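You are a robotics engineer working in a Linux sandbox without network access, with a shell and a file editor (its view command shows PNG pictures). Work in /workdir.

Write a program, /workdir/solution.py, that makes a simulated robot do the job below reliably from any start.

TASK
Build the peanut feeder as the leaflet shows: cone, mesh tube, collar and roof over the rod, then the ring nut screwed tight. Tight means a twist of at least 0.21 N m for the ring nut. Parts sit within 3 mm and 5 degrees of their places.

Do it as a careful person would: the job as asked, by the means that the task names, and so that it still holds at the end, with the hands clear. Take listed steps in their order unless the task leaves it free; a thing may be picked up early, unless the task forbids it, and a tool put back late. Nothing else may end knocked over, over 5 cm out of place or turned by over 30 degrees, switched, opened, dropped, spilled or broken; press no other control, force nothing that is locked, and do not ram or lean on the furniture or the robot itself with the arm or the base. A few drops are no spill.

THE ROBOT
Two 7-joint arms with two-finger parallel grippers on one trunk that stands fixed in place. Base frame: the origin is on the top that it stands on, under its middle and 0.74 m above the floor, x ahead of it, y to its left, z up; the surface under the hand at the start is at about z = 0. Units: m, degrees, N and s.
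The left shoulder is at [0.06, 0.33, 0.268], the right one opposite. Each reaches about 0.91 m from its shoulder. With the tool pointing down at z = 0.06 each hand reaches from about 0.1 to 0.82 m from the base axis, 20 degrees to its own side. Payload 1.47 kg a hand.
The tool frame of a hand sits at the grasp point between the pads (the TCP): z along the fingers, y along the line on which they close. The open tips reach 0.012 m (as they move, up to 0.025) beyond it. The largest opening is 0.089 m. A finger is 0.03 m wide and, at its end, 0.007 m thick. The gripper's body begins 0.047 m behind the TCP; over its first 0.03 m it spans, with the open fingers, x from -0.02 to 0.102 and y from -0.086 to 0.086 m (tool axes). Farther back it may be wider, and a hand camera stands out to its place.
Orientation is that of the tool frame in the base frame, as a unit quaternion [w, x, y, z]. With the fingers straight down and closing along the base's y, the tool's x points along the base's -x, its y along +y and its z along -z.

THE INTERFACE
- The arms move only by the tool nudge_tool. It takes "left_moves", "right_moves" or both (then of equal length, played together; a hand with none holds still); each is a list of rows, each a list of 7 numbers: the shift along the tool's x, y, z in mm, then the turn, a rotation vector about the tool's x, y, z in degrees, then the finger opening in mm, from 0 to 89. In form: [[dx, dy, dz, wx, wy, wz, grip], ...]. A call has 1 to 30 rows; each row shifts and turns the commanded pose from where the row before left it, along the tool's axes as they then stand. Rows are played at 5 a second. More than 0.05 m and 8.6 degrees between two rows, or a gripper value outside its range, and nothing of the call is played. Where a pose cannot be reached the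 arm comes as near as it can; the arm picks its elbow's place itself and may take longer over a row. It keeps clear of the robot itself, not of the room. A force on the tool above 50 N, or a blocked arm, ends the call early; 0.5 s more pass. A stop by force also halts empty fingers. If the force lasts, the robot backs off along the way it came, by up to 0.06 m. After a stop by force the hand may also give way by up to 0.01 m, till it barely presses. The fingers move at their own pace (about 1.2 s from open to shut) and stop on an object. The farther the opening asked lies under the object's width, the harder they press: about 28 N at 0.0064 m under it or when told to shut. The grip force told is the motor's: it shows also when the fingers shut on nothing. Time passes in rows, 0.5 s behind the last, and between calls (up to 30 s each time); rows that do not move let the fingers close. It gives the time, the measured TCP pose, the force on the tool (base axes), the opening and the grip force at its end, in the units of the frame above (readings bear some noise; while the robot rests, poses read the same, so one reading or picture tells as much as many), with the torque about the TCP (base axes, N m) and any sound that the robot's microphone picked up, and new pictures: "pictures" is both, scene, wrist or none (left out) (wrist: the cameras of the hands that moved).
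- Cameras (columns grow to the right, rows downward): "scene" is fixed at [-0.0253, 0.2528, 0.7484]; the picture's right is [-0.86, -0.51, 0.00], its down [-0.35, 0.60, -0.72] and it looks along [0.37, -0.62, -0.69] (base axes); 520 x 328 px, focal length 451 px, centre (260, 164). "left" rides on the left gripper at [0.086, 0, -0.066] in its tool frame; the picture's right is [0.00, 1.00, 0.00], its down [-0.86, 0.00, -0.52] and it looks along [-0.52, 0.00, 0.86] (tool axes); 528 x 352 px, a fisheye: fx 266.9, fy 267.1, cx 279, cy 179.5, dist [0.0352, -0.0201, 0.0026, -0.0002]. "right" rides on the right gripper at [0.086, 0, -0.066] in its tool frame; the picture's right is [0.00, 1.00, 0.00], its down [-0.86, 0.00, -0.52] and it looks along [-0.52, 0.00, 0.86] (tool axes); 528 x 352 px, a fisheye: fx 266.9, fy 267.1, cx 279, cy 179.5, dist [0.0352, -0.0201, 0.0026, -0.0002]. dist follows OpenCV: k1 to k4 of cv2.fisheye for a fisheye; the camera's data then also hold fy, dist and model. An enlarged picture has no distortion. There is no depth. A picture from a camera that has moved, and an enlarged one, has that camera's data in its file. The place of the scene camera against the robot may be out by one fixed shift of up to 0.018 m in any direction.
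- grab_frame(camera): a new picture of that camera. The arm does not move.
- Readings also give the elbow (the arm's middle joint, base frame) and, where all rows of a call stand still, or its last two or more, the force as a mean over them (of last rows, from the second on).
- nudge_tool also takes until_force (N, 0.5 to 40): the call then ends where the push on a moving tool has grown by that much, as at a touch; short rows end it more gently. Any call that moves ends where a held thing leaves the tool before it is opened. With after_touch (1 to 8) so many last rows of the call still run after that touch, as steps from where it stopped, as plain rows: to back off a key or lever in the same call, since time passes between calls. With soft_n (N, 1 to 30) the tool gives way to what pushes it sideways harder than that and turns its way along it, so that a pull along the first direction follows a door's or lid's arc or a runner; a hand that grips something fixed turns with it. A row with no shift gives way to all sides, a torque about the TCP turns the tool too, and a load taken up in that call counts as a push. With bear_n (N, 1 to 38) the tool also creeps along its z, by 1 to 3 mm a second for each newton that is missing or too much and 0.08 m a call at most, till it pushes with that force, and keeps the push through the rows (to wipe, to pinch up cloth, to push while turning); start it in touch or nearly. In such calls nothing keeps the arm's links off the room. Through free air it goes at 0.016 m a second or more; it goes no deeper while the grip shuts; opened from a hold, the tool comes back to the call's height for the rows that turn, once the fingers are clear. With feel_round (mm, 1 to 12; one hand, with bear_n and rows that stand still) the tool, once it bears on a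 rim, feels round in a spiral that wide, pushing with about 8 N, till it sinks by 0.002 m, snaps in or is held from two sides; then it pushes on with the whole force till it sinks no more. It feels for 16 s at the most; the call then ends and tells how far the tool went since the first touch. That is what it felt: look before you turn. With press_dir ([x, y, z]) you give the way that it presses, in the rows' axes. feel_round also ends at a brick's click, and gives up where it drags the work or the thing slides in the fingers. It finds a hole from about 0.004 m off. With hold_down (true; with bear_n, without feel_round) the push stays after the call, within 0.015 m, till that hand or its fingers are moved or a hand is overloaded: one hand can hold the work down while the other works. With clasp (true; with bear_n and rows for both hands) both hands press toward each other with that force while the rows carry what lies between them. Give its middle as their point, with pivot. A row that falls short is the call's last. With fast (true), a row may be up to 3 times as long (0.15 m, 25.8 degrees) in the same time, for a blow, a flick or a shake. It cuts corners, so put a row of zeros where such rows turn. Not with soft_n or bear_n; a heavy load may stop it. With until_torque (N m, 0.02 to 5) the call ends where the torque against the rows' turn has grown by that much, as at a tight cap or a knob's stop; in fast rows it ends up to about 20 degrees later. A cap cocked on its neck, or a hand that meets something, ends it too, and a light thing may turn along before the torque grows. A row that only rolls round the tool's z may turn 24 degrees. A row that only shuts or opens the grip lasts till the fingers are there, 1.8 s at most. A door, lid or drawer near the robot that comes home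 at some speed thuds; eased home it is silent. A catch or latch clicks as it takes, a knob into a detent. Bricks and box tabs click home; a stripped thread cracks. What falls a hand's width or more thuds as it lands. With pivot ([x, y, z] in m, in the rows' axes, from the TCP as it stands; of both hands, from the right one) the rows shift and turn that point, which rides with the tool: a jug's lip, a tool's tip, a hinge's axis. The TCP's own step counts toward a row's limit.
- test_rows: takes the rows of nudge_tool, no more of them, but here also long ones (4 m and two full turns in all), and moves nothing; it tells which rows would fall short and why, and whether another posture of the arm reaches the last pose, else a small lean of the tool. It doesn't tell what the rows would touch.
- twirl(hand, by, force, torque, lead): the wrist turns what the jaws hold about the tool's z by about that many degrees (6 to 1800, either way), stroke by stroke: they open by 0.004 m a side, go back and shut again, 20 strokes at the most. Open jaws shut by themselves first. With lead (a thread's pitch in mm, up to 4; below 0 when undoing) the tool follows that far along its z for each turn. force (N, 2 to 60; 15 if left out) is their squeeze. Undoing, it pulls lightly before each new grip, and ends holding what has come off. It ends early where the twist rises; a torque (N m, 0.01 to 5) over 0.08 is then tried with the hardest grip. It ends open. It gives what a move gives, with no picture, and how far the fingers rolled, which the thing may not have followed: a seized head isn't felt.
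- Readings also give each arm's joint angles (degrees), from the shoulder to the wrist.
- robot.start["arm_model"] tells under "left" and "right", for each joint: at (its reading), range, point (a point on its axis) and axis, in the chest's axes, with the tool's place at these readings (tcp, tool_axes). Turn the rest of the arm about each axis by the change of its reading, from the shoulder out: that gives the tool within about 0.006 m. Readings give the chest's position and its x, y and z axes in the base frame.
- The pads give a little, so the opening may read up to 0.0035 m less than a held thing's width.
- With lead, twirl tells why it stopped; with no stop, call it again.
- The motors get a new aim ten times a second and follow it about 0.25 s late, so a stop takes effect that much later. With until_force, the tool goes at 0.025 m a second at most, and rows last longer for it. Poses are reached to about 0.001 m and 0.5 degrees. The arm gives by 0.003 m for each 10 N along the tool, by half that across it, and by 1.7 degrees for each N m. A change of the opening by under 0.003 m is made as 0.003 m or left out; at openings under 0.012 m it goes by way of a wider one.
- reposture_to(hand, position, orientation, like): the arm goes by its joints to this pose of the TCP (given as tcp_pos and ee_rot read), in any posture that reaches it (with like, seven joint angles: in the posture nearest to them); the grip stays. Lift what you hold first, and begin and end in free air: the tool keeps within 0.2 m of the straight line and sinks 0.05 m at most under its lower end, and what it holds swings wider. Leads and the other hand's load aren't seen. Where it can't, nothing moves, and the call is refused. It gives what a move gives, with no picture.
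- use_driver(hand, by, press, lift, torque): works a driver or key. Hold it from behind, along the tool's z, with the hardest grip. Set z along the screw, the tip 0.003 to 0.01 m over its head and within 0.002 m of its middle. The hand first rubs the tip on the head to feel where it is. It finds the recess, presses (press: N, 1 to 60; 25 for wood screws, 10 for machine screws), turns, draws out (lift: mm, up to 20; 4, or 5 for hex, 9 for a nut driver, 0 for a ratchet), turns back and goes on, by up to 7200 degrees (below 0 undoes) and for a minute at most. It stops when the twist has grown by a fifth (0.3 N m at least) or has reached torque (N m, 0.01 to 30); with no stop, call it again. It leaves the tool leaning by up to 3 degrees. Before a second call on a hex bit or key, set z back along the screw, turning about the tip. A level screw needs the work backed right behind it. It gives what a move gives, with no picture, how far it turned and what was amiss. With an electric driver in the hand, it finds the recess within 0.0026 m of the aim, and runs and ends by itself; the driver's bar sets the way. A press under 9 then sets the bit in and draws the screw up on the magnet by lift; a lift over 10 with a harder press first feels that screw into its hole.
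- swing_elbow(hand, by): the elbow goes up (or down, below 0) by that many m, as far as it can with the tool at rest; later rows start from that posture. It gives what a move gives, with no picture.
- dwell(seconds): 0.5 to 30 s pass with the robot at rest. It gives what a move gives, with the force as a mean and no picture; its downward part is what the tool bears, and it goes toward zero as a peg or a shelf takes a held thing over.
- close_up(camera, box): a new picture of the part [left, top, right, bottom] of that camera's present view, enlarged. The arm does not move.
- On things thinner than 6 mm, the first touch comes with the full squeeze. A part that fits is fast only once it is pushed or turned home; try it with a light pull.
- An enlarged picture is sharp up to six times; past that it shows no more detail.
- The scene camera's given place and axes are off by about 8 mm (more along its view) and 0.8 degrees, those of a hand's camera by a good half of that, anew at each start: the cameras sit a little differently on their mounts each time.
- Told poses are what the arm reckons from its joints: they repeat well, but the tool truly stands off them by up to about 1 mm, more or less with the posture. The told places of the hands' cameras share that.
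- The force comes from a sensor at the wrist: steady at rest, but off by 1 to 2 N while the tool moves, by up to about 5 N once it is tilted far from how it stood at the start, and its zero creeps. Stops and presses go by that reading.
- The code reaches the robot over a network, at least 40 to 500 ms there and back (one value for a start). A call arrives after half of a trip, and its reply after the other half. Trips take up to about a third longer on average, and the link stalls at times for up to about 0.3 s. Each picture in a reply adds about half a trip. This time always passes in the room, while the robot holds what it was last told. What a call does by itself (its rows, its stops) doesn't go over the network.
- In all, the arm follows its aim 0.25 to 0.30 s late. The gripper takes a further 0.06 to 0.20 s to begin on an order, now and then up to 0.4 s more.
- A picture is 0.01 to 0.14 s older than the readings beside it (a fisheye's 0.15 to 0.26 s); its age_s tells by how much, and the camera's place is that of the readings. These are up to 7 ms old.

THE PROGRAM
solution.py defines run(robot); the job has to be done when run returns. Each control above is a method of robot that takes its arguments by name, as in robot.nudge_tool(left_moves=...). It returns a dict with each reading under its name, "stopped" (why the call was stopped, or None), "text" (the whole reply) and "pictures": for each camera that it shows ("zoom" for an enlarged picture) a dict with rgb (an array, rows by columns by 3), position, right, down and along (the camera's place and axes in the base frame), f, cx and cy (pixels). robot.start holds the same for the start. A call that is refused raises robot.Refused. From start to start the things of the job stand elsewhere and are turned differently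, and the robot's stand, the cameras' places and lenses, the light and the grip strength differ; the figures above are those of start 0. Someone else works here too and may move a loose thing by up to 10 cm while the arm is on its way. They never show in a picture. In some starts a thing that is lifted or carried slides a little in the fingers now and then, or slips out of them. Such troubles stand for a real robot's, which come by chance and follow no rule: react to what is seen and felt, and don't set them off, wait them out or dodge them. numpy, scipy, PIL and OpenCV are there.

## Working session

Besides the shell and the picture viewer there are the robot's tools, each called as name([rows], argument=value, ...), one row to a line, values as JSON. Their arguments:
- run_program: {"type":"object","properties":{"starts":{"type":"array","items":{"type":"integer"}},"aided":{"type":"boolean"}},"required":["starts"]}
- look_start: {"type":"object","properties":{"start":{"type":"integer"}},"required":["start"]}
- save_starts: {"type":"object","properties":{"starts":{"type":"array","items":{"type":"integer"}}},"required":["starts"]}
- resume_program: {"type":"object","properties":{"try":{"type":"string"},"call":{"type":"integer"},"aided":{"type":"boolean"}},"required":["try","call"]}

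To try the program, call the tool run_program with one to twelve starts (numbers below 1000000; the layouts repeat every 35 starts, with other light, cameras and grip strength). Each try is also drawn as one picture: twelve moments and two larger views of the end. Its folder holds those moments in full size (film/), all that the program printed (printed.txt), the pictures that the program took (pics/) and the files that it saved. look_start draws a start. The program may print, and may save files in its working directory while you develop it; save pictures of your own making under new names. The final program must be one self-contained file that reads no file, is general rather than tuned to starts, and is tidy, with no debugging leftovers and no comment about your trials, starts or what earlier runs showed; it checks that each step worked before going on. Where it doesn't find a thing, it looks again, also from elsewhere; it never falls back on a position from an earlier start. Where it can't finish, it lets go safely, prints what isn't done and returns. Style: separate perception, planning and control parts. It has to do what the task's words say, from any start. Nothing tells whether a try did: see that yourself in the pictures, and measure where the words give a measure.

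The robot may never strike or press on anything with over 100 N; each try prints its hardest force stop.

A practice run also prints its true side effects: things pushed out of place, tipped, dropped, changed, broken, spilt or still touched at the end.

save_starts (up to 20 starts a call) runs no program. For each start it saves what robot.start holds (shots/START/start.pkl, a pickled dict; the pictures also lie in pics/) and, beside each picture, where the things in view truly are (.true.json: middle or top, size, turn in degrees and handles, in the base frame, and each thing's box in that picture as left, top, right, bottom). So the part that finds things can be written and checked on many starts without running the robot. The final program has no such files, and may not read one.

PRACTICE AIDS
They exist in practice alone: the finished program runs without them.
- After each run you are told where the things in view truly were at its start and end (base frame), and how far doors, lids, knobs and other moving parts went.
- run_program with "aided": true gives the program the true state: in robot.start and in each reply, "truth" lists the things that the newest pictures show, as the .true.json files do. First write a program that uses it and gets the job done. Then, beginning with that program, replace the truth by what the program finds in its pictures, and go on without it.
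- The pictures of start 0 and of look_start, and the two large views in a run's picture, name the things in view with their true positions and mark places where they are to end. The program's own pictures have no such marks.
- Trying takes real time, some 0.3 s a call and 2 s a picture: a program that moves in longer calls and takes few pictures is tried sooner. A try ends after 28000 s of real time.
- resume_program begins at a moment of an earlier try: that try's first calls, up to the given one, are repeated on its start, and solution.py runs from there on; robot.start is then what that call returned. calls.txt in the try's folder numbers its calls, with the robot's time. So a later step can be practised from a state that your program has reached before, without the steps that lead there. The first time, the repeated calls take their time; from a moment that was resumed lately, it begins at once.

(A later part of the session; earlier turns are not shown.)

View /tmp/a.png

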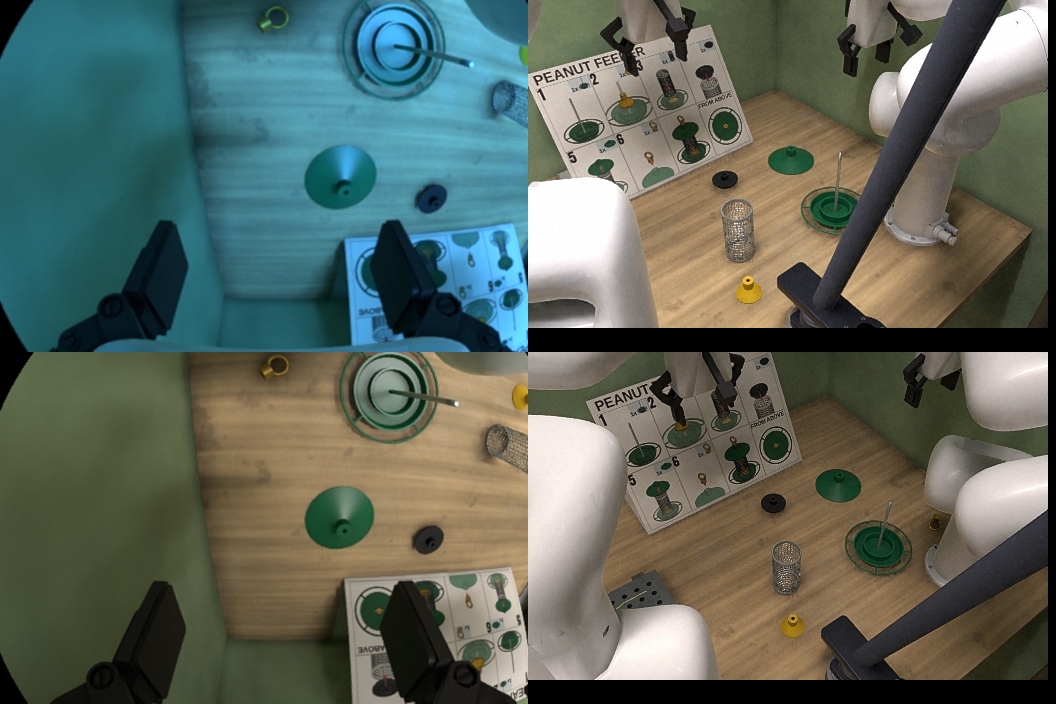

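View /workdir/runs/047_start164/film.png

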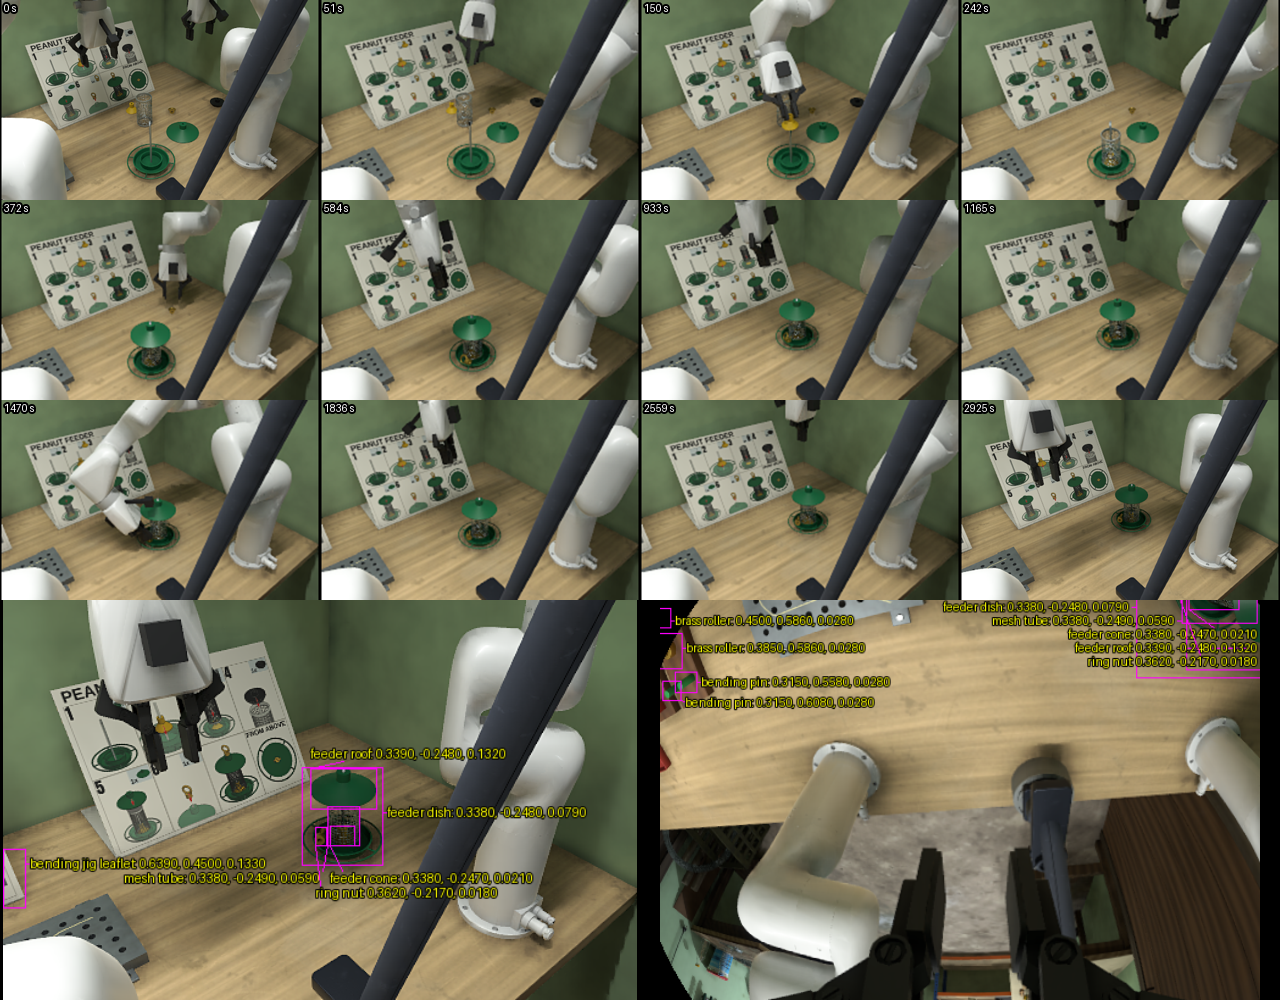

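```bash
cd /workdir && wc -l src/*.py && cat src/00_head.py src/10_shapes.py src/15_parts.py src/17_gripper.py src/20_camera.py
```

```text
   100 src/00_head.py
   111 src/10_shapes.py
    65 src/15_parts.py
    44 src/17_gripper.py
   108 src/20_camera.py
   199 src/30_fit.py
    78 src/35_table.py
   100 src/40_search.py
   169 src/50_arm.py
   325 src/55_room.py
   261 src/60_grips.py
   114 src/70_hand.py
    40 src/75_eyes.py
   125 src/77_scout.py
   311 src/80_moves.py
   190 src/90_job.py
  2340 total
"""Build the peanut feeder: cone, mesh tube, collar and roof over the rod, then the ring nut.

The right arm does the work and sees with its own camera; the left arm is parked.
Lengths are in metres and angles in degrees unless a name says otherwise.
"""
import itertools
from dataclasses import dataclass, field

import cv2
import numpy as np
from scipy.spatial.transform import Rotation

UP = np.array([0.0, 0.0, 1.0])
FISHEYE_FIELD = 1.05


class Trouble(Exception):
    """A step did not work; its caller may look again and retry."""


class NoWay(Trouble):
    """The arm has no safe way to any of the poses asked."""


class Lost(Trouble):
    """A thing is not at the place where it was taken to be."""


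class GiveUp(Exception):
    """The job cannot be finished."""


# ----------------------------------------------------------------------------------------------
# Geometry
# ----------------------------------------------------------------------------------------------

def unit(v):
    return v / (np.linalg.norm(v, axis=-1, keepdims=True) + 1e-12)


def wrap(angle, half=180.0):
    return (angle + half) % (2 * half) - half


def heading(angle):
    return np.array([np.cos(np.radians(angle)), np.sin(np.radians(angle)), 0.0])


def bearing(v):
    return np.degrees(np.arctan2(v[..., 1], v[..., 0]))


def turn(vector):
    """Rotation matrix of a rotation vector in degrees."""
    return Rotation.from_rotvec(vector, degrees=True).as_matrix()


def angle_between(a, b):
    return np.degrees(np.arctan2(np.linalg.norm(np.cross(a, b)), np.dot(a, b)))


def ramp(x, low, high):
    """0 at `low`, 1 at `high`, linear between."""
    return np.clip((x - low) / (high - low), 0.0, 1.0)


def circle(radius, axis, count):
    """Points round the origin, about an axis that is square to x."""
    a = np.linspace(0, 2 * np.pi, count, endpoint=False)
    return radius * (np.outer(np.cos(a), [1, 0, 0]) + np.outer(np.sin(a), np.cross(axis, [1, 0, 0])))


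@dataclass
class Frame:
    """A rigid placement: origin and axes."""
    p: np.ndarray
    R: np.ndarray = field(default_factory=lambda: np.eye(3))

    def __matmul__(self, other):
        return Frame(self.outer(other.p), self.R @ other.R)

    def inverse(self):
        return Frame(-self.p @ self.R, self.R.T)

    def outer(self, points):
        return np.asarray(points) @ self.R.T + self.p

    def inner(self, points):
        return (np.asarray(points) - self.p) @ self.R

    def shifted(self, shift):
        return Frame(self.p + shift, self.R)

    @property
    def tilt(self):
        return angle_between(self.R[:, 2], UP)

    @property
    def on_end(self):
        return abs(self.R[2, 2]) > 0.9


# ----------------------------------------------------------------------------------------------
# The parts' shapes
# ----------------------------------------------------------------------------------------------

class Shape:
    """A body of revolution about z with its foot at z = 0, plus rings of round wire.

    `profile` lists (radius, height) from the foot up; a ring is (middle, axis, radius, wire radius).
    `bore` is the radius of the hole in its top. All these are given in millimetres.
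    `rests` lists the tilts at which the body can lie on a table, the usual one first.
    """
    GOOD_MATCH = 0.4

    def __init__(self, name, material, profile, rings=(), bore=0, rests=(0,)):
        self.name, self.material, self.bore, self.rests = name, material, bore / 1000, rests
        self.profile = np.array(profile, float) / 1000
        self.rings = [(np.array(c) / 1000, np.array(a, float), r / 1000, w / 1000) for c, a, r, w in rings]
        self.radius = max([self.profile[:, 0].max()] + [r + w for _, _, r, w in self.rings])
        self.height = max([self.profile[-1, 1]]
                          + [c[2] + w + r * (1 - a[2]) for c, a, r, w in self.rings])
        self.middle = self.height / 2 * UP
        self.reach = np.hypot(self.radius, self.height / 2)

    def skin(self, margin=0.0, count=24):
        """Points on the body's rims and wires, moved outward by `margin`."""
        points = [circle(r + margin, UP, count) + (z + margin * (2 * z / self.height - 1)) * UP for r, z in self.profile]
        for middle, axis, radius, wire in self.rings:
            thick = max(wire + margin, 0)
            points += [circle(radius + thick * out, axis, count) + middle + thick * along * axis
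                       for out, along in ((1, 0), (0, 1), (0, -1))]
        return np.vstack(points)

    def lying(self, tilt, yaw, roll=0):
        """The body's place when it rests on the table with its middle above the origin."""
        R = turn(yaw * UP) @ turn([tilt, 0, 0]) @ turn(roll * UP)
        return Frame(-(R @ self.middle) * [1, 1, 0] - (self.skin() @ R[2]).min() * UP, R)

    def distance(self, points):
        """Distance of points from the body, 0 inside."""
        rz = np.stack([np.hypot(points[..., 0], points[..., 1]), points[..., 2]], axis=-1)
        r, z = self.profile.T
        corners = np.vstack([[0, z[0]], self.profile, [0, z[-1]]])
        d = np.full(points.shape[:-1], np.inf)
        for a, b in zip(corners, corners[1:]):
            t = np.clip((rz - a) @ (b - a) / ((b - a) @ (b - a)), 0, 1)
            d = np.minimum(d, np.linalg.norm(rz - a - t[..., None] * (b - a), axis=-1))
        d[rz[..., 0] < np.interp(rz[..., 1], z, r, left=0, right=0)] = 0
        for middle, axis, radius, wire in self.rings:
            along = (points - middle) @ axis
            across = np.linalg.norm(points - middle - along[..., None] * axis, axis=-1)
            d = np.minimum(d, np.maximum(np.hypot(across - radius, along) - wire, 0))
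        return d

    def hides(self, eye, points, beyond=-0.002):
        """Whether the lines of sight from `eye` to `points`, made longer by `beyond`, meet the body."""
        rays = unit(points - eye)
        t = rays @ (self.middle - eye) - self.reach
        end = np.minimum(t + 2 * self.reach, np.linalg.norm(points - eye, axis=-1) + beyond)
        met = np.zeros(len(points), bool)
        going = (np.linalg.norm(np.cross(rays, self.middle - eye), axis=-1) < self.reach) & (t < end)
        for _ in range(80):
            i = np.flatnonzero(going)
            if not len(i):
                break
            d = self.distance(eye + rays[i] * t[i, None])
            met[i] = d < 5e-5
            t[i] += np.maximum(d, 2e-4)
            going[i] = ~met[i] & (t[i] < end[i])
        return met

    def rims(self):
        return [*self.profile, (self.bore, self.height)]

    def shows(self, eye, points):
        """Whether points on the body's edges can be seen from `eye`."""
        return ~self.hides(eye, points, beyond=-0.0004)

    def outline(self, eye):
        """Points of the edges seen from `eye`, the outward direction at each, and which are on the silhouette."""
        spacing = max(self.radius / 14, 0.001)
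        points, tangents = [], []
        for r, z in self.rims():
            rim = circle(r, UP, int(2 * np.pi * r / spacing))
            points.append(rim + z * UP)
            tangents.append(np.cross(UP, rim))
        for (r0, z0), (r1, z1) in zip(self.profile, self.profile[1:]):
            cosine = (r0 + (r1 - r0) / (z1 - z0 + 1e-9) * (eye[2] - z0)) / (np.hypot(*eye[:2]) + 1e-9)
            if z1 > z0 and abs(cosine) < 1:
                for side in (-1, 1):
                    spoke = heading(bearing(eye) + side * np.degrees(np.arccos(cosine)))
                    a, b = r0 * spoke + z0 * UP, r1 * spoke + z1 * UP
                    line = np.linspace(a, b, int(np.linalg.norm(b - a) / spacing) + 3)[1:-1]
                    points.append(line)
                    tangents.append(np.tile(b - a, (len(line), 1)))
        for middle, axis, radius, wire in self.rings:
            core = circle(radius, axis, int(2 * np.pi * radius / spacing))
            tangent = np.cross(axis, core)
            across = unit(np.cross(tangent, core + middle - eye))
            points += [core + middle + wire * across, core + middle - wire * across]
            tangents += [tangent, tangent]
        points = np.vstack(points)
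        across = unit(np.cross(np.vstack(tangents), points - eye))
        ahead = self.hides(eye, points + 2e-4 * across, beyond=1.0)
        behind = self.hides(eye, points - 2e-4 * across, beyond=1.0)
        outer = ahead != behind
        seen = outer | self.shows(eye, points)
        return points[seen], np.where(ahead[:, None], -across, across)[seen], outer[seen]


class Handle:
    """Where the fingers can take a part: between two heights on its axis, where it is `width` wide (in mm).

    They close on a "round" piece, on a ring's "rim" or "faces", or on both sides of a thin "shell",
    and they stay higher than `floor` above the table.
    """

    def __init__(self, low, high, width, kind="round", floor=0.4):
        self.span, self.width, self.kind, self.floor = np.array([low, high]) / 1000, width / 1000, kind, floor / 1000

    def closing(self, place):
        """The line along which the fingers have to close, or None if any level one will do."""
        if self.kind in ("rim", "faces"):
            return place.R[:, int(self.kind == "faces")]
        if place.on_end:
            return None
        across = unit(np.cross(UP, place.R[:, 2]))
        return np.cross(across, UP) if self.kind == "shell" else across


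class Part(Shape):
    """A shape that goes over the rod, till its foot is at the height `seat`.

    It goes there held by one of its `handles`, best with the hand leaning by `lean`.
    The `spare` handles serve to move or turn it when it lies badly.
    """

    def __init__(self, *shape, seat, lean, handles, spare=(), **more):
        super().__init__(*shape, **more)
        self.seat, self.lean, self.handles, self.spare = seat / 1000, lean, list(handles), list(spare)
        self.hold = self.handles[0].span.mean()


class Mesh(Part):
    """A tube that can be seen through, but for a solid band at each end."""
    BAND, GOOD_MATCH = 0.007, 0.3

    def rims(self):
        return itertools.product((self.bore, self.radius), (0, self.BAND, self.height - self.BAND, self.height))

    def shows(self, eye, points):
        spokes, view = points * [1, 1, 0], eye - points
        outside = np.linalg.norm(spokes, axis=1) > (self.bore + self.radius) / 2
        upper = (points[:, 2] + 0.001) % (self.height - self.BAND) > self.BAND / 2
        return (outside == (np.sum(view * spokes, axis=1) > 0)) | (upper == (view[:, 2] > 0))


DISH = Part("dish", "green", [(46, 0), (54, 14.7)], [((0, 0, 12), (0, 0, 1), 70, 2)],
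            seat=0, lean=0, handles=[Handle(154, 158, 6, floor=152)])
ROD = Shape("rod", "steel", [(3, 0), (3, 157), (2, 158)])
CONE = Part("cone", "yellow", [(23, 0), (23, 2), (9, 18), (9, 33)], bore=3.5, rests=(0, 113, 180),
            seat=4, lean=35, handles=[Handle(21, 33, 18)], spare=[Handle(0, 2, 46)])
TUBE = Mesh("mesh tube", "steel", [(27.4, 0), (27.4, 55), (27.4, 110)], bore=25.4, rests=(0, 90),
            seat=4, lean=20, handles=[Handle(94, 110, 56)])
COLLAR = Part("collar", "black", [(23, 0), (25, 8), (29, 8), (29, 12), (9, 12), (9, 24)], bore=3.5,
              rests=(0, 90, 147, 180), seat=106, lean=10, handles=[Handle(14, 24, 18)], spare=[Handle(8, 12, 58)])
ROOF = Part("roof", "green", [(56, 0), (56, 1.8), (12, 20), (12, 36)], bore=3.5, rests=(0, 142, 180),
            seat=114, lean=5, handles=[Handle(22, 36, 24)], spare=[Handle(0, 2, 2.5, "shell")])
NUT = Part("ring nut", "brass", [(9, 0), (9, 12)], [((0, 0, 23.5), (0, 1, 0), 12.25, 2.75)], rests=(104, 0),
           seat=154, lean=15, handles=[Handle(23, 24, 30, "rim"), Handle(22, 36, 5.5, "faces")])
PARTS = (CONE, TUBE, COLLAR, ROOF, NUT)

RING_THICKNESS, RING_WIDTH = 0.0055, 0.03
THREAD_PITCH = 0.001
THREAD_LENGTH = 0.004


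# ----------------------------------------------------------------------------------------------
# The gripper's shape, in tool axes
# ----------------------------------------------------------------------------------------------

PAD_HALF_WIDTH = 0.015
PAD_SPHERES = 18


def finger_reach(opening):
    """How far the fingertips stand beyond the grasp point; the fingers swing on an arc."""
    return np.interp(opening, [0.0, 0.018, 0.032, 0.042, 0.056, 0.075, 0.089],
                     [0.0245, 0.025, 0.0246, 0.0237, 0.0214, 0.0168, 0.012])


def fingertips(opening):
    """The corners of the fingers' ends."""
    return np.array(list(itertools.product((-PAD_HALF_WIDTH, PAD_HALF_WIDTH), (-opening / 2, opening / 2), [finger_reach(opening)])))


def hand_spheres(opening):
    """Spheres (x, y, z, radius) in tool axes that cover the hand; the pads come first."""
    half, tip = opening / 2, finger_reach(opening)
    pads = [(x, side * (half + 0.004), tip - back, 0.004)
            for side in (-1, 1) for x in (-0.011, 0.0, 0.011) for back in (0.004, 0.02, 0.036)]
    links = [(0, side * (half + out), z, r) for side in (-1, 1)
             for out, z, r in ((0.014, tip - 0.042, 0.014), (0.028, -0.05, 0.018))]
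    body = [(0, y, -0.068, 0.022) for y in (-0.032, 0, 0.032)]
    body += [(0, -0.018, -0.095, 0.036), (0, 0.018, -0.095, 0.036), (0, 0, -0.13, 0.042),
             (-0.044, 0, -0.095, 0.02), (-0.044, 0, -0.115, 0.02),
             (0.092, 0, -0.087, 0.022), (0.068, 0, -0.112, 0.02)]
    return np.array(pads + links + body)


def finger_boxes(opening, margin):
    """Point clouds of the boxes that cover the fingers."""
    half, tip = opening / 2, finger_reach(opening)
    for side, (wide, thick, back, front) in itertools.product(
            (-1, 1), ((0.015, 0.0075, -0.045, 0.0), (0.015, 0.014, -0.06, -0.015), (0.019, 0.04, -0.075, -0.036))):
        yield np.array(list(itertools.product(
            np.linspace(-wide - margin, wide + margin, 3),
            side * np.linspace(half - margin, half + thick + margin, 3),
            np.linspace(tip + back, tip + front + margin, 4))))


# ----------------------------------------------------------------------------------------------
# Perception: pictures and colours
# ----------------------------------------------------------------------------------------------

class Lens:
    """Pinhole or fisheye projection between camera axes and pixels."""

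    def __init__(self, data):
        self.f = np.array([data["f"], data.get("fy", data["f"])])
        self.c = np.array([data["cx"], data["cy"]])
        self.k = np.array(data["dist"]) if data.get("model") == "fisheye" else None
        self.size = np.array(data["rgb"].shape[1::-1])

    def project(self, q):
        if self.k is None:
            return q[..., :2] / np.maximum(q[..., 2:], 1e-4) * self.f + self.c
        r = np.hypot(q[..., 0], q[..., 1]) + 1e-12
        t = np.arctan2(r, q[..., 2])
        d = t * np.polyval([*self.k[::-1], 1.0], np.minimum(t, 1.5) ** 2)
        return q[..., :2] * (d / r)[..., None] * self.f + self.c

    def shows(self, uv, border=2):
        inside = np.all((uv > border) & (uv < self.size - 1 - border), axis=-1)
        if self.k is None:
            return inside
        return inside & (np.linalg.norm((uv - self.c) / self.f, axis=-1) < FISHEYE_FIELD)


def log_colours(rgb, blur):
    """Per pixel: red against green, blue against yellow, and brightness, all as logarithms."""
    r, g, b = cv2.split(np.log(cv2.GaussianBlur(rgb.astype(np.float32), (0, 0), blur) + 6))
    return np.dstack([r - g, b - (r + g) / 2, (r + g + b) / 3])


def wood_colour(rgb):
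    """The table's colour in a picture that shows a good deal of it."""
    c = log_colours(rgb, 1.0)
    return np.median(c[(c[..., 0] > 0.05) & (c[..., 1] < -0.25) & (c[..., 2] > 3.6)], axis=0)


def likeness(c, material):
    """How much (0 to 1) log colours, taken relative to the table's, look like a material."""
    red, blue, bright = c[..., 0], c[..., 1], c[..., 2]
    if material == "wood":
        return ramp(np.hypot(1.4 * red, blue), 0.2, 0.1) * ramp(bright, -2.0, -1.6)
    if material == "green":
        return ramp(red + 0.3 * blue, -0.1, -0.22) * ramp(blue, 0.1, 0.25)
    if material == "yellow":
        return ramp(blue, -0.3, -0.8)
    if material == "brass":
        return ramp(blue, -0.1, -0.3) * ramp(red, -0.2, -0.1)
    grey = ramp(blue, 0.05, 0.2) * ramp(red + 0.3 * blue, -0.2, -0.12)
    if material == "steel":
        return grey * ramp(bright, -1.2, -0.8)
    if material == "paper":
        return grey * ramp(bright, -0.9, -0.5)
    return np.maximum(grey * ramp(bright, 0.0, -0.4), ramp(bright, -1.4, -1.9) * ramp(red, -0.45, -0.3))


class Picture:
    """A picture with the camera's told place and the corrected one."""

    def __init__(self, data, mount, wood):
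        self.lens = Lens(data)
        axes = np.array([data["right"], data["down"], data["along"]], float).T
        self.told = Frame(np.array(data["position"], float), Rotation.from_matrix(axes).as_matrix())
        self.camera = self.told @ mount
        self.rgb = data["rgb"]
        self.smooth = cv2.GaussianBlur(self.rgb.astype(np.float32), (0, 0), 0.8)
        self.colours = log_colours(self.rgb, 0.8) - wood.astype(np.float32)
        self.free = self.lens.shows(np.moveaxis(np.indices(self.lens.size), 0, -1)).T.astype(np.float32, order="C")
        self.maps = {}

    def project(self, points):
        return self.lens.project(self.camera.inner(points))

    def pixel_size(self, point):
        return max(np.linalg.norm(self.camera.inner(point)), 0.03) / self.lens.f[0]

    def cover(self, points):
        """Leave out the pixels behind the hull of these points."""
        uv = np.clip(self.project(points), -1e4, 1e4)
        cv2.fillConvexPoly(self.free, cv2.convexHull(np.round(uv).astype(np.int32)), 0.0)

    def material(self, name):
        if name not in self.maps:
            self.maps[name] = likeness(self.colours, name).astype(np.float32)
        return self.maps[name]

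    def busy(self, radius):
        """The strength of the edges round each pixel, 0 in plain patches wider than twice the radius."""
        if radius not in self.maps:
            edges = 2 * np.linalg.norm(np.dstack(np.gradient(self.smooth, axis=(0, 1))), axis=-1)
            self.maps[radius] = cv2.morphologyEx(edges, cv2.MORPH_CLOSE, np.ones((2 * radius + 1,) * 2))
        return self.maps[radius]

    def mesh(self, point):
        """How much (0 to 1) each pixel looks like wire mesh that is as far away as the point."""
        return ramp(self.busy(int(0.003 / self.pixel_size(point))) / (np.linalg.norm(self.smooth, axis=-1) + 40), 0.06, 0.11)

    @staticmethod
    def sample(image, uv):
        count = uv.size // 2
        block = np.resize(np.clip(uv, -1e4, 1e4).astype(np.float32), (count // 256 + 1, 256, 2))
        values = cv2.remap(image, block, None, cv2.INTER_LINEAR)
        return values.reshape(-1, *image.shape[2:])[:count].reshape(uv.shape[:-1] + image.shape[2:])
```

```bash
cd /workdir && cat src/30_fit.py src/35_table.py src/40_search.py
```

```text
# ----------------------------------------------------------------------------------------------
# Perception: fitting outlines to pictures
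# ----------------------------------------------------------------------------------------------

@dataclass
class Thing:
    """Shapes, each at a height above a common place, whose place a fit may change.

    `doubt` says by how much: three shifts and three turns, about the axes `axes`. After a fit,
    `match` (0 to 1) tells how well every picture bears out the silhouette that it shows best.
    """
    layers: list
    place: Frame
    doubt: tuple
    axes: np.ndarray = field(default_factory=lambda: np.eye(3))
    measured: tuple = None
    match: float = 0.0
    share_in_view: float = 0.0

    @property
    def matches(self):
        return self.match > self.layers[0][0].GOOD_MATCH

    def bodies(self):
        return [(shape, self.place @ Frame(height * UP)) for shape, height in self.layers]


def visible_outline(picture, shape, place, fellows, others):
    """The outline without its hidden points, and how much of the silhouette that the `fellows` leave is in view."""
    points, outward, outer = shape.outline(place.inner(picture.camera.p))
    points, outward = place.outer(points), outward @ place.R.T

    def uncovered(bodies):
        hidden = [body.hides(frame.inner(picture.camera.p), frame.inner(points)) for body, frame in bodies]
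        return ~np.any(hidden + [np.zeros(len(points), bool)], axis=0)

    bare = uncovered(fellows)
    seen = bare & uncovered(others) & (picture.sample(picture.free, picture.project(points)) > 0.99)
    return points[seen], outward[seen], outer[seen], np.sum(seen & outer) / max(np.sum(bare & outer), 1)


def find_edges(picture, material, uv, normals, outer, reach, pixel):
    """The likeliest edges along each normal: their offsets in pixels, and how clear they are (0 to 1).

    An edge is clear if it runs along the outline and has a calm side, unlike a wire of the mesh;
    on the silhouette, the material should also end there.
    """
    span = max(np.ceil(reach / pixel), 3)
    offsets = np.arange(-span, span + 0.1, 0.5)

    def sample(image, across, along=0):
        line = uv[:, None] + (offsets + across)[:, None] * normals[:, None]
        return picture.sample(image, line + along * normals[:, None, ::-1] * [1, -1])

    step = np.linalg.norm(sample(picture.smooth, 1) - sample(picture.smooth, -1), axis=-1)
    crossing = np.linalg.norm(sample(picture.smooth, 0, 1) - sample(picture.smooth, 0, -1), axis=-1)
    busy, like = picture.busy(int(0.002 / pixel)), picture.material(material)
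    noise = np.hypot(1.4 * crossing, 1.2 * np.minimum(sample(busy, -5), sample(busy, 5)))
    contrast = np.sqrt(np.maximum(step ** 2 - noise ** 2, 0)) / (np.linalg.norm(sample(picture.smooth, 0), axis=-1) + 40)
    ends = np.clip(np.maximum(sample(like, -3), sample(like, -1.5)) - 0.8 * sample(like, 3), 0, 1)
    clear = ramp(np.sqrt(contrast), 0.12, 0.36) * np.where(outer[:, None], 0.5 + 0.5 * ends, 0.6)
    clear *= sample(picture.free, -3) * sample(picture.free, 3)
    before, peak, after = step[:, :-2], step[:, 1:-1], step[:, 2:]
    clear = clear[:, 1:-1] * (peak >= before) * (peak > after)
    exact = offsets[1:-1] + 0.25 * (before - after) / np.minimum(before - 2 * peak + after, -1e-9)
    best = np.argsort(-clear, axis=1)[:, :5]
    return np.take_along_axis(exact, best, 1), np.take_along_axis(clear, best, 1)


@dataclass
class Edges:
    """Outline points that move by `slopes @ x` pixels, and the edges that each of them may belong to."""
    slopes: np.ndarray
    offsets: np.ndarray
    clear: np.ndarray
    pixel_sizes: np.ndarray
    prior: np.ndarray

    def pixels(self, tolerance):
        return np.maximum(max(tolerance, 2.5e-4) / self.pixel_sizes, 0.6)

    def support(self, guesses, tolerance):
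        misses = ((guesses @ self.slopes.T)[..., None] - self.offsets) / self.pixels(tolerance)[:, None]
        return self.clear / (1 + misses ** 2 / 2) ** 2

    def worth(self, guesses, tolerance):
        return self.support(guesses, tolerance).max(axis=2).sum(axis=1) - np.sum(guesses @ self.prior * guesses, axis=1)

    def equations(self, guesses, tolerance):
        """Normal equations that draw each point to its best edge."""
        support = self.support(guesses, tolerance)
        weights = 0.2 * support.max(axis=2) / self.pixels(tolerance) ** 2
        aims = self.offsets[np.arange(len(self.offsets)), support.argmax(axis=2)]
        return self.prior + (self.slopes.T * weights[:, None]) @ self.slopes, ((weights * aims) @ self.slopes)[..., None]

    def settle(self, guesses, tolerance):
        """Improve the guesses with a shrinking tolerance, dropping the worse ones on the way."""
        for step, tolerance in enumerate(np.geomspace(tolerance, 2.5e-4, 9)):
            guesses = guesses[np.argsort(-self.support(guesses, tolerance).max(axis=2).sum(axis=1))[:max(120 >> step, 6)]]
            guesses = np.linalg.solve(*self.equations(guesses, tolerance))[..., 0]
        return guesses


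class Fit:
    """Moves things and the camera's mount till their outlines lie on the pictures' edges.

    Unknowns: the mount (6); for each picture the arm's error (3) and a bias of its edges (1);
    for each thing its place (6). Turns are in radians here.
    """

    def __init__(self, things, pictures, mount, certainty, obstacles=()):
        self.things, self.pictures, self.mount, self.obstacles = things, pictures, mount, list(obstacles)
        self.first_places = [thing.place for thing in things]
        doubts = np.concatenate([np.ones(6)] + [[4e-4] * 3 + [0.25]] * len(pictures)
                                + [np.array(thing.doubt) * np.repeat([1, np.pi / 180], 3) + 1e-6 for thing in things])
        self.prior = np.diag(doubts ** -2.0)
        self.prior[:6, :6] = certainty
        self.x = np.zeros(len(doubts))
        self.information, self.score = self.prior, 0.0

    def picture_columns(self, k):
        return slice(6 + 4 * k, 10 + 4 * k)

    def thing_columns(self, k):
        first = 6 + 4 * len(self.pictures) + 6 * k
        return slice(first, first + 6)

    @property
    def new_mount(self):
        return self.mount @ Frame(self.x[:3], turn(np.degrees(self.x[3:6])))

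    @property
    def new_certainty(self):
        return np.linalg.inv(np.linalg.inv(self.information)[:6, :6])

    def apply(self):
        for k, picture in enumerate(self.pictures):
            picture.camera = (picture.told @ self.new_mount).shifted(self.x[self.picture_columns(k)][:3])
        for k, (thing, first) in enumerate(zip(self.things, self.first_places)):
            shift, spin = self.x[self.thing_columns(k)].reshape(2, 3) @ thing.axes.T
            thing.place = Frame(first.p + shift, turn(np.degrees(spin)) @ first.R)

    def sightings(self, reach):
        """For each outline in each picture: linear equations for its points, and the edges near them."""
        bodies = [(k, shape, frame) for k, thing in enumerate(self.things) for shape, frame in thing.bodies()]
        for (j, picture), (k, shape, frame) in itertools.product(enumerate(self.pictures), bodies):
            thing, camera = self.things[k], picture.camera
            if thing.measured and shape not in thing.measured:
                continue
            fellows = [(s, f) for i, s, f in bodies if i == k and f is not frame]
            others = [(s, f) for i, s, f in bodies if i != k] + self.obstacles
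            points, outward, outer, share = visible_outline(picture, shape, frame, fellows, others)
            if len(points) < 10:
                continue
            uv = picture.project(points)
            normals = unit(picture.project(points + 1e-4 * outward) - uv)
            pixel = picture.pixel_size(frame.p)
            offsets, clear = find_edges(picture, shape.material, uv, normals, outer, reach, pixel)
            slope = np.stack([np.sum((picture.project(points + 1e-5 * e) - uv) * normals, axis=1) / 1e-5
                              for e in np.eye(3)], axis=1)
            A = np.zeros((len(points), len(self.x)))
            A[:, :6] = -np.hstack([slope @ camera.R, np.cross(points - camera.p, slope) @ camera.R])
            A[:, self.thing_columns(k)] = np.hstack([slope @ thing.axes, np.cross(points - thing.place.p, slope) @ thing.axes])
            A[:, self.picture_columns(j)][:, :3] = -slope
            offsets = offsets + (A @ self.x)[:, None]
            A[:, self.picture_columns(j)][:, 3] = outer
            yield (A, offsets, clear, np.full(len(points), pixel)), (j, k, share, outer)

    def run(self, reach, shifts=()):
        """Search widely, from many first guesses, and then twice more close to the best.

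        `shifts` tells, where that is known, how to move each picture's camera so that the outlines fit.
        """
        for k, shift in enumerate(shifts):
            self.x[self.picture_columns(k)][:3] = shift
        matches = np.zeros((len(self.pictures), len(self.things)))
        drawn = np.random.default_rng(0).multivariate_normal(self.x, np.linalg.inv(self.prior), 800, method="cholesky")
        for guesses in (drawn, drawn[:0], drawn[:0]):
            self.apply()
            found = list(self.sightings(reach))
            if not found:
                break
            edges = Edges(*map(np.concatenate, zip(*(rows for rows, _ in found))), self.prior)
            guesses = np.vstack([edges.settle(guesses, 0.08 * reach), edges.settle(self.x[None], 0.25 * reach)])
            worth = edges.worth(guesses, 0)
            self.x, self.score = guesses[np.argmax(worth)], worth.max() / len(edges.offsets)
            self.information = edges.equations(self.x[None], 0)[0][0]
            reach = max(reach / 4, 0.0015)
        for rows, (j, k, share, outer) in found:
            A, offsets, clear, pixel_sizes = rows
            support = Edges(A, offsets, ramp(clear, 0, 0.5), pixel_sizes, self.prior).support(self.x, 5e-4).max(axis=1)[outer]
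            matches[j, k] = max(matches[j, k], support.sum() / max(len(support), 20) * ramp(share, 0.1, 0.25))
            self.things[k].share_in_view = max(self.things[k].share_in_view, share)
        for thing, match in zip(self.things, matches.min(axis=0)):
            thing.match = match
        self.apply()
        return self


# ----------------------------------------------------------------------------------------------
# Perception: the table and what stands round it
# ----------------------------------------------------------------------------------------------

CELL = 0.005
GRID_X, GRID_Y = np.arange(-0.1, 0.9, CELL), np.arange(-1.1, 0.5, CELL)
GRID = np.stack(np.broadcast_arrays(GRID_X[:, None], GRID_Y[None], 0.0), axis=-1)


def from_above(pictures, material):
    """Per picture, maps of the table's plane: where it shows the material, and where it shows at all."""
    uvs = [picture.project(GRID) for picture in pictures]
    seen = np.array([picture.sample(picture.free, uv) for picture, uv in zip(pictures, uvs)])
    return seen * np.array([p.sample(p.material(material), uv) for p, uv in zip(pictures, uvs)]), seen


def table_edge(wood, seen, positions, plausible):
    """Where the wood begins along the maps' second axis, or None."""
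    amount, share = wood.sum(axis=0) * CELL, wood.sum(axis=0) / (seen.sum(axis=0) + 0.2)
    before = np.repeat([1 / 6, 0], 6)
    rise = np.correlate(amount, before[::-1] - before, "same") * (1 - np.correlate(share, before, "same")) ** 2
    best = np.argmax(rise * plausible)
    return positions[best - 1:best + 1].mean() if rise[best] > 0.04 else None


def right_edge(pictures):
    wood, seen = (m.max(axis=0)[(GRID_X > 0) & (GRID_X < 0.55)] for m in from_above(pictures, "wood"))
    return table_edge(wood, seen, GRID_Y, (GRID_Y < -0.4) & (GRID_Y > -1.05))


def bare_table(pictures):
    """The map of the largest patch of wood."""
    wood = (from_above(pictures, "wood")[0].max(axis=0) > 0.6).astype(np.uint8)
    _, patches, sizes, _ = cv2.connectedComponentsWithStats(cv2.morphologyEx(wood, cv2.MORPH_OPEN, np.ones((3, 3))))
    return patches == 1 + np.argmax(sizes[1:, cv2.CC_STAT_AREA])


def front_edge(bare):
    return GRID_X[np.flatnonzero(bare.sum(axis=1) * CELL > 0.04)[-1]]


@dataclass
class Leaflet:
    """A standing leaflet: `foot` is the middle of its lower edge, with x pointing into it."""
    foot: Frame
    half_width: float = 0.215
    HEIGHT, SLOPE = 0.27, np.radians(25)

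    def distance(self, points):
        x, y, z = np.moveaxis(self.foot.inner(points), -1, 0)
        gaps = np.stack([z * np.sin(self.SLOPE) - x * np.cos(self.SLOPE), np.abs(y) - self.half_width, z - self.HEIGHT])
        return np.linalg.norm(np.maximum(gaps, 0), axis=0) + np.minimum(gaps.max(axis=0), 0)


def find_leaflets(pictures, front):
    """Leaflets show as a straight edge with wood before it and paper behind it."""
    wood = from_above(pictures, "wood")[0].max(axis=0)
    paper = from_above(pictures, "paper")[0].max(axis=0) * (1 - wood)
    edge = np.roll(wood, 2, axis=0) * np.roll(cv2.dilate(paper, np.ones((3, 1))), -2, axis=0)
    edge *= ramp(np.roll(cv2.blur(wood, (1, 16)), -9, axis=0), 0.5, 0.2)
    edge *= ((GRID_X > 0.37) & (GRID_X < front - 0.04))[:, None]
    turns, reach = np.arange(-16, 17), int(Leaflet.half_width / CELL)
    line = np.zeros((2 * reach + 1, 2 * reach + 1), np.float32)
    line[reach] = 1 / len(line)
    scores, leaflets = [], []
    for angle in turns:
        turned = cv2.warpAffine(line, cv2.getRotationMatrix2D((reach, reach), float(angle), 1), line.shape)
        shown, crossed = (cv2.filter2D(m, -1, turned, borderType=cv2.BORDER_CONSTANT)
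                          for m in (edge, np.roll(wood, -4, axis=0)))
        scores.append((shown > 0.2) * (shown - crossed))
    scores = np.array(scores)
    while scores.max() > 0.15:
        k, i, j = np.unravel_index(scores.argmax(), scores.shape)
        leaflets.append(Leaflet(Frame(GRID[i, j] - [CELL, 0, 0], turn(turns[k] * UP))))
        scores[:, :, np.abs(GRID_Y - GRID_Y[j]) < 1.8 * Leaflet.half_width] = 0
    return leaflets


# ----------------------------------------------------------------------------------------------
# Perception: spotting parts on the table
# ----------------------------------------------------------------------------------------------

def shares(picture, points, materials):
    """For each row of points: the share that is in view, and the shares of those that show each material."""
    uv = picture.project(points)
    seen = picture.sample(picture.free, uv)
    return [seen.mean(axis=1)] + [(seen * picture.sample(picture.material(name), uv)).sum(axis=1) / (seen.sum(axis=1) + 1e-6)
                                  for name in materials]


def spot(picture, layers, spots, tilts, crowded):
    """Scored places for a thing above the `spots`, best first.

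    It has its colour, and wood round it; where it may be `crowded`, other colours round it count too.
    """
    shape = layers[0][0]
    inside = np.vstack([layer.skin(-0.003, 12) + height * UP for layer, height in layers if layer is not ROD])
    directions = circle(1.0, UP, 24) + np.resize([0.02, -0.02], 24)[:, None] * UP
    found = []
    for tilt in tilts:
        core = shape.lying(tilt, 0).outer(inside)
        skin = shape.lying(tilt, 0).outer(shape.skin())
        halo = skin[np.argmax(directions @ skin.T, axis=1)] + 0.007 * directions
        likely = spots[shares(picture, spots[:, None] + core[::5], [shape.material])[1] > 0.1]
        for yaw in range(0, 360, 15) if tilt % 180 or shape is NUT else [0]:
            R = turn(yaw * UP)
            seen, wood, own = shares(picture, likely[:, None] + core @ R.T, ["wood", shape.material])
            seen_round, wood_round, own_round = shares(picture, likely[:, None] + halo @ R.T, ["wood", shape.material])
            apart = np.maximum(wood_round, crowded * (0.7 - own_round))
            score = (1 - wood) * ramp(own, 0.05, 0.25 if shape is DISH else 0.7) * apart
            score *= ramp(np.minimum(seen, seen_round), 0.2, 0.75)
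            found.append(np.column_stack([score, likely, np.tile([tilt, yaw], (len(likely), 1))]))
    found = np.vstack(found)
    while len(found):
        score, *middle, tilt, yaw = found[np.argmax(found[:, 0])]
        yield score, shape.lying(tilt, yaw).shifted(middle)
        found = found[np.linalg.norm(found[:, 1:4] - middle, axis=1) > shape.reach]


def shows_mesh(picture, place):
    """Whether most of the tube's wall, at this place, looks like mesh."""
    uv = picture.project(place.outer(circle(TUBE.radius, UP, 24)[:, None] + np.outer(np.linspace(0.015, 0.095, 9), UP)))
    seen = picture.sample(picture.free, uv)
    return np.sum(seen * picture.sample(picture.mesh(place.p), uv)) > 0.65 * seen.sum()


def silhouette(picture, shape, place, scale):
    """A mask of the body in the picture, shrunk by `scale`."""
    mask = np.zeros(np.round(scale * picture.lens.size[::-1]).astype(int), np.float32)

    def pixels(points):
        return np.round(8 * scale * np.clip(picture.project(place.outer(points)), -1e4, 1e4)).astype(np.int32)

    rims = [pixels(circle(r, UP, 24) + z * UP) for r, z in shape.profile]
    for a, b in zip(rims, rims[1:]):
        cv2.fillConvexPoly(mask, cv2.convexHull(np.vstack([a, b])), 1.0, shift=3)
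    for middle, axis, radius, wire in shape.rings:
        thickness = max(round(2 * wire * scale / picture.pixel_size(place.p)), 1)
        cv2.polylines(mask, [pixels(circle(radius, axis, 24) + middle)], True, 1.0, thickness, shift=3)
    return mask


def tumbled(picture, shape, middle):
    """Some places, unlike each other, in which a part lying near `middle` would cover most of its colour."""
    eye, scale, reach = picture.camera.p, min(picture.pixel_size(middle) / 0.0007, 1.0), 30
    own = picture.mesh(middle) if shape is TUBE else picture.material(shape.material)
    own = cv2.morphologyEx(own, cv2.MORPH_CLOSE, np.ones((int(3 / scale),) * 2))
    evidence = cv2.resize((own - 0.4) * picture.free, np.round(scale * picture.lens.size).astype(int), interpolation=cv2.INTER_AREA)
    evidence, found = np.pad(evidence, reach), []
    tilts = {*shape.rests, *range(0, 91 if shape is TUBE else 181, 15)}
    for tilt, roll in itertools.product(tilts, range(0, 180, 30) if shape is NUT else [0]):
        for yaw in range(0, 360, 15) if tilt % 180 else [0]:
            place = shape.lying(tilt, yaw, roll)
            seen_at = eye + (middle - eye) * (place.outer(shape.middle)[2] - eye[2]) / (middle - eye)[2]
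            place = place.shifted(seen_at * [1, 1, 0])
            _, cover, _, best = cv2.minMaxLoc(cv2.matchTemplate(evidence, silhouette(picture, shape, place, scale), cv2.TM_CCORR))
            slopes = scale * (picture.project(seen_at + 0.001 * np.eye(3)[:2]) - picture.project(seen_at)) / 0.001
            shift = np.linalg.solve(slopes.T, np.subtract(best, reach))
            found.append((cover * (1.05 if tilt in shape.rests and tilt * roll == 0 else 1), tilt, place.shifted([*shift, 0])))
    found.sort(key=lambda entry: -entry[0])
    places = [next(place for _, tilt, place in found if tilt == rest) for rest in shape.rests]
    for *_, place in found:
        if all(angle_between(place.R[:, 2], other.R[:, 2]) > 20 or shape is NUT and abs(place.R[:, 0] @ other.R[:, 0]) < 0.9
               for other in places):
            places.append(place)
            if len(places) == 12:
                break
    return places


def best_turned(picture, shape, place):
    """The place turned about its axis, and shifted a little, so that the shape covers most of its colour."""
    places = [place @ Frame(np.array([x, y, 0]), turn(yaw * UP))
              for yaw in range(0, 180, 10) for x, y in itertools.product((-0.002, 0, 0.002), repeat=2)]
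    points = np.array([p.outer(shape.skin(-0.0015)) for p in places])
    return places[np.argmax(shares(picture, points, [shape.material])[1])]
```

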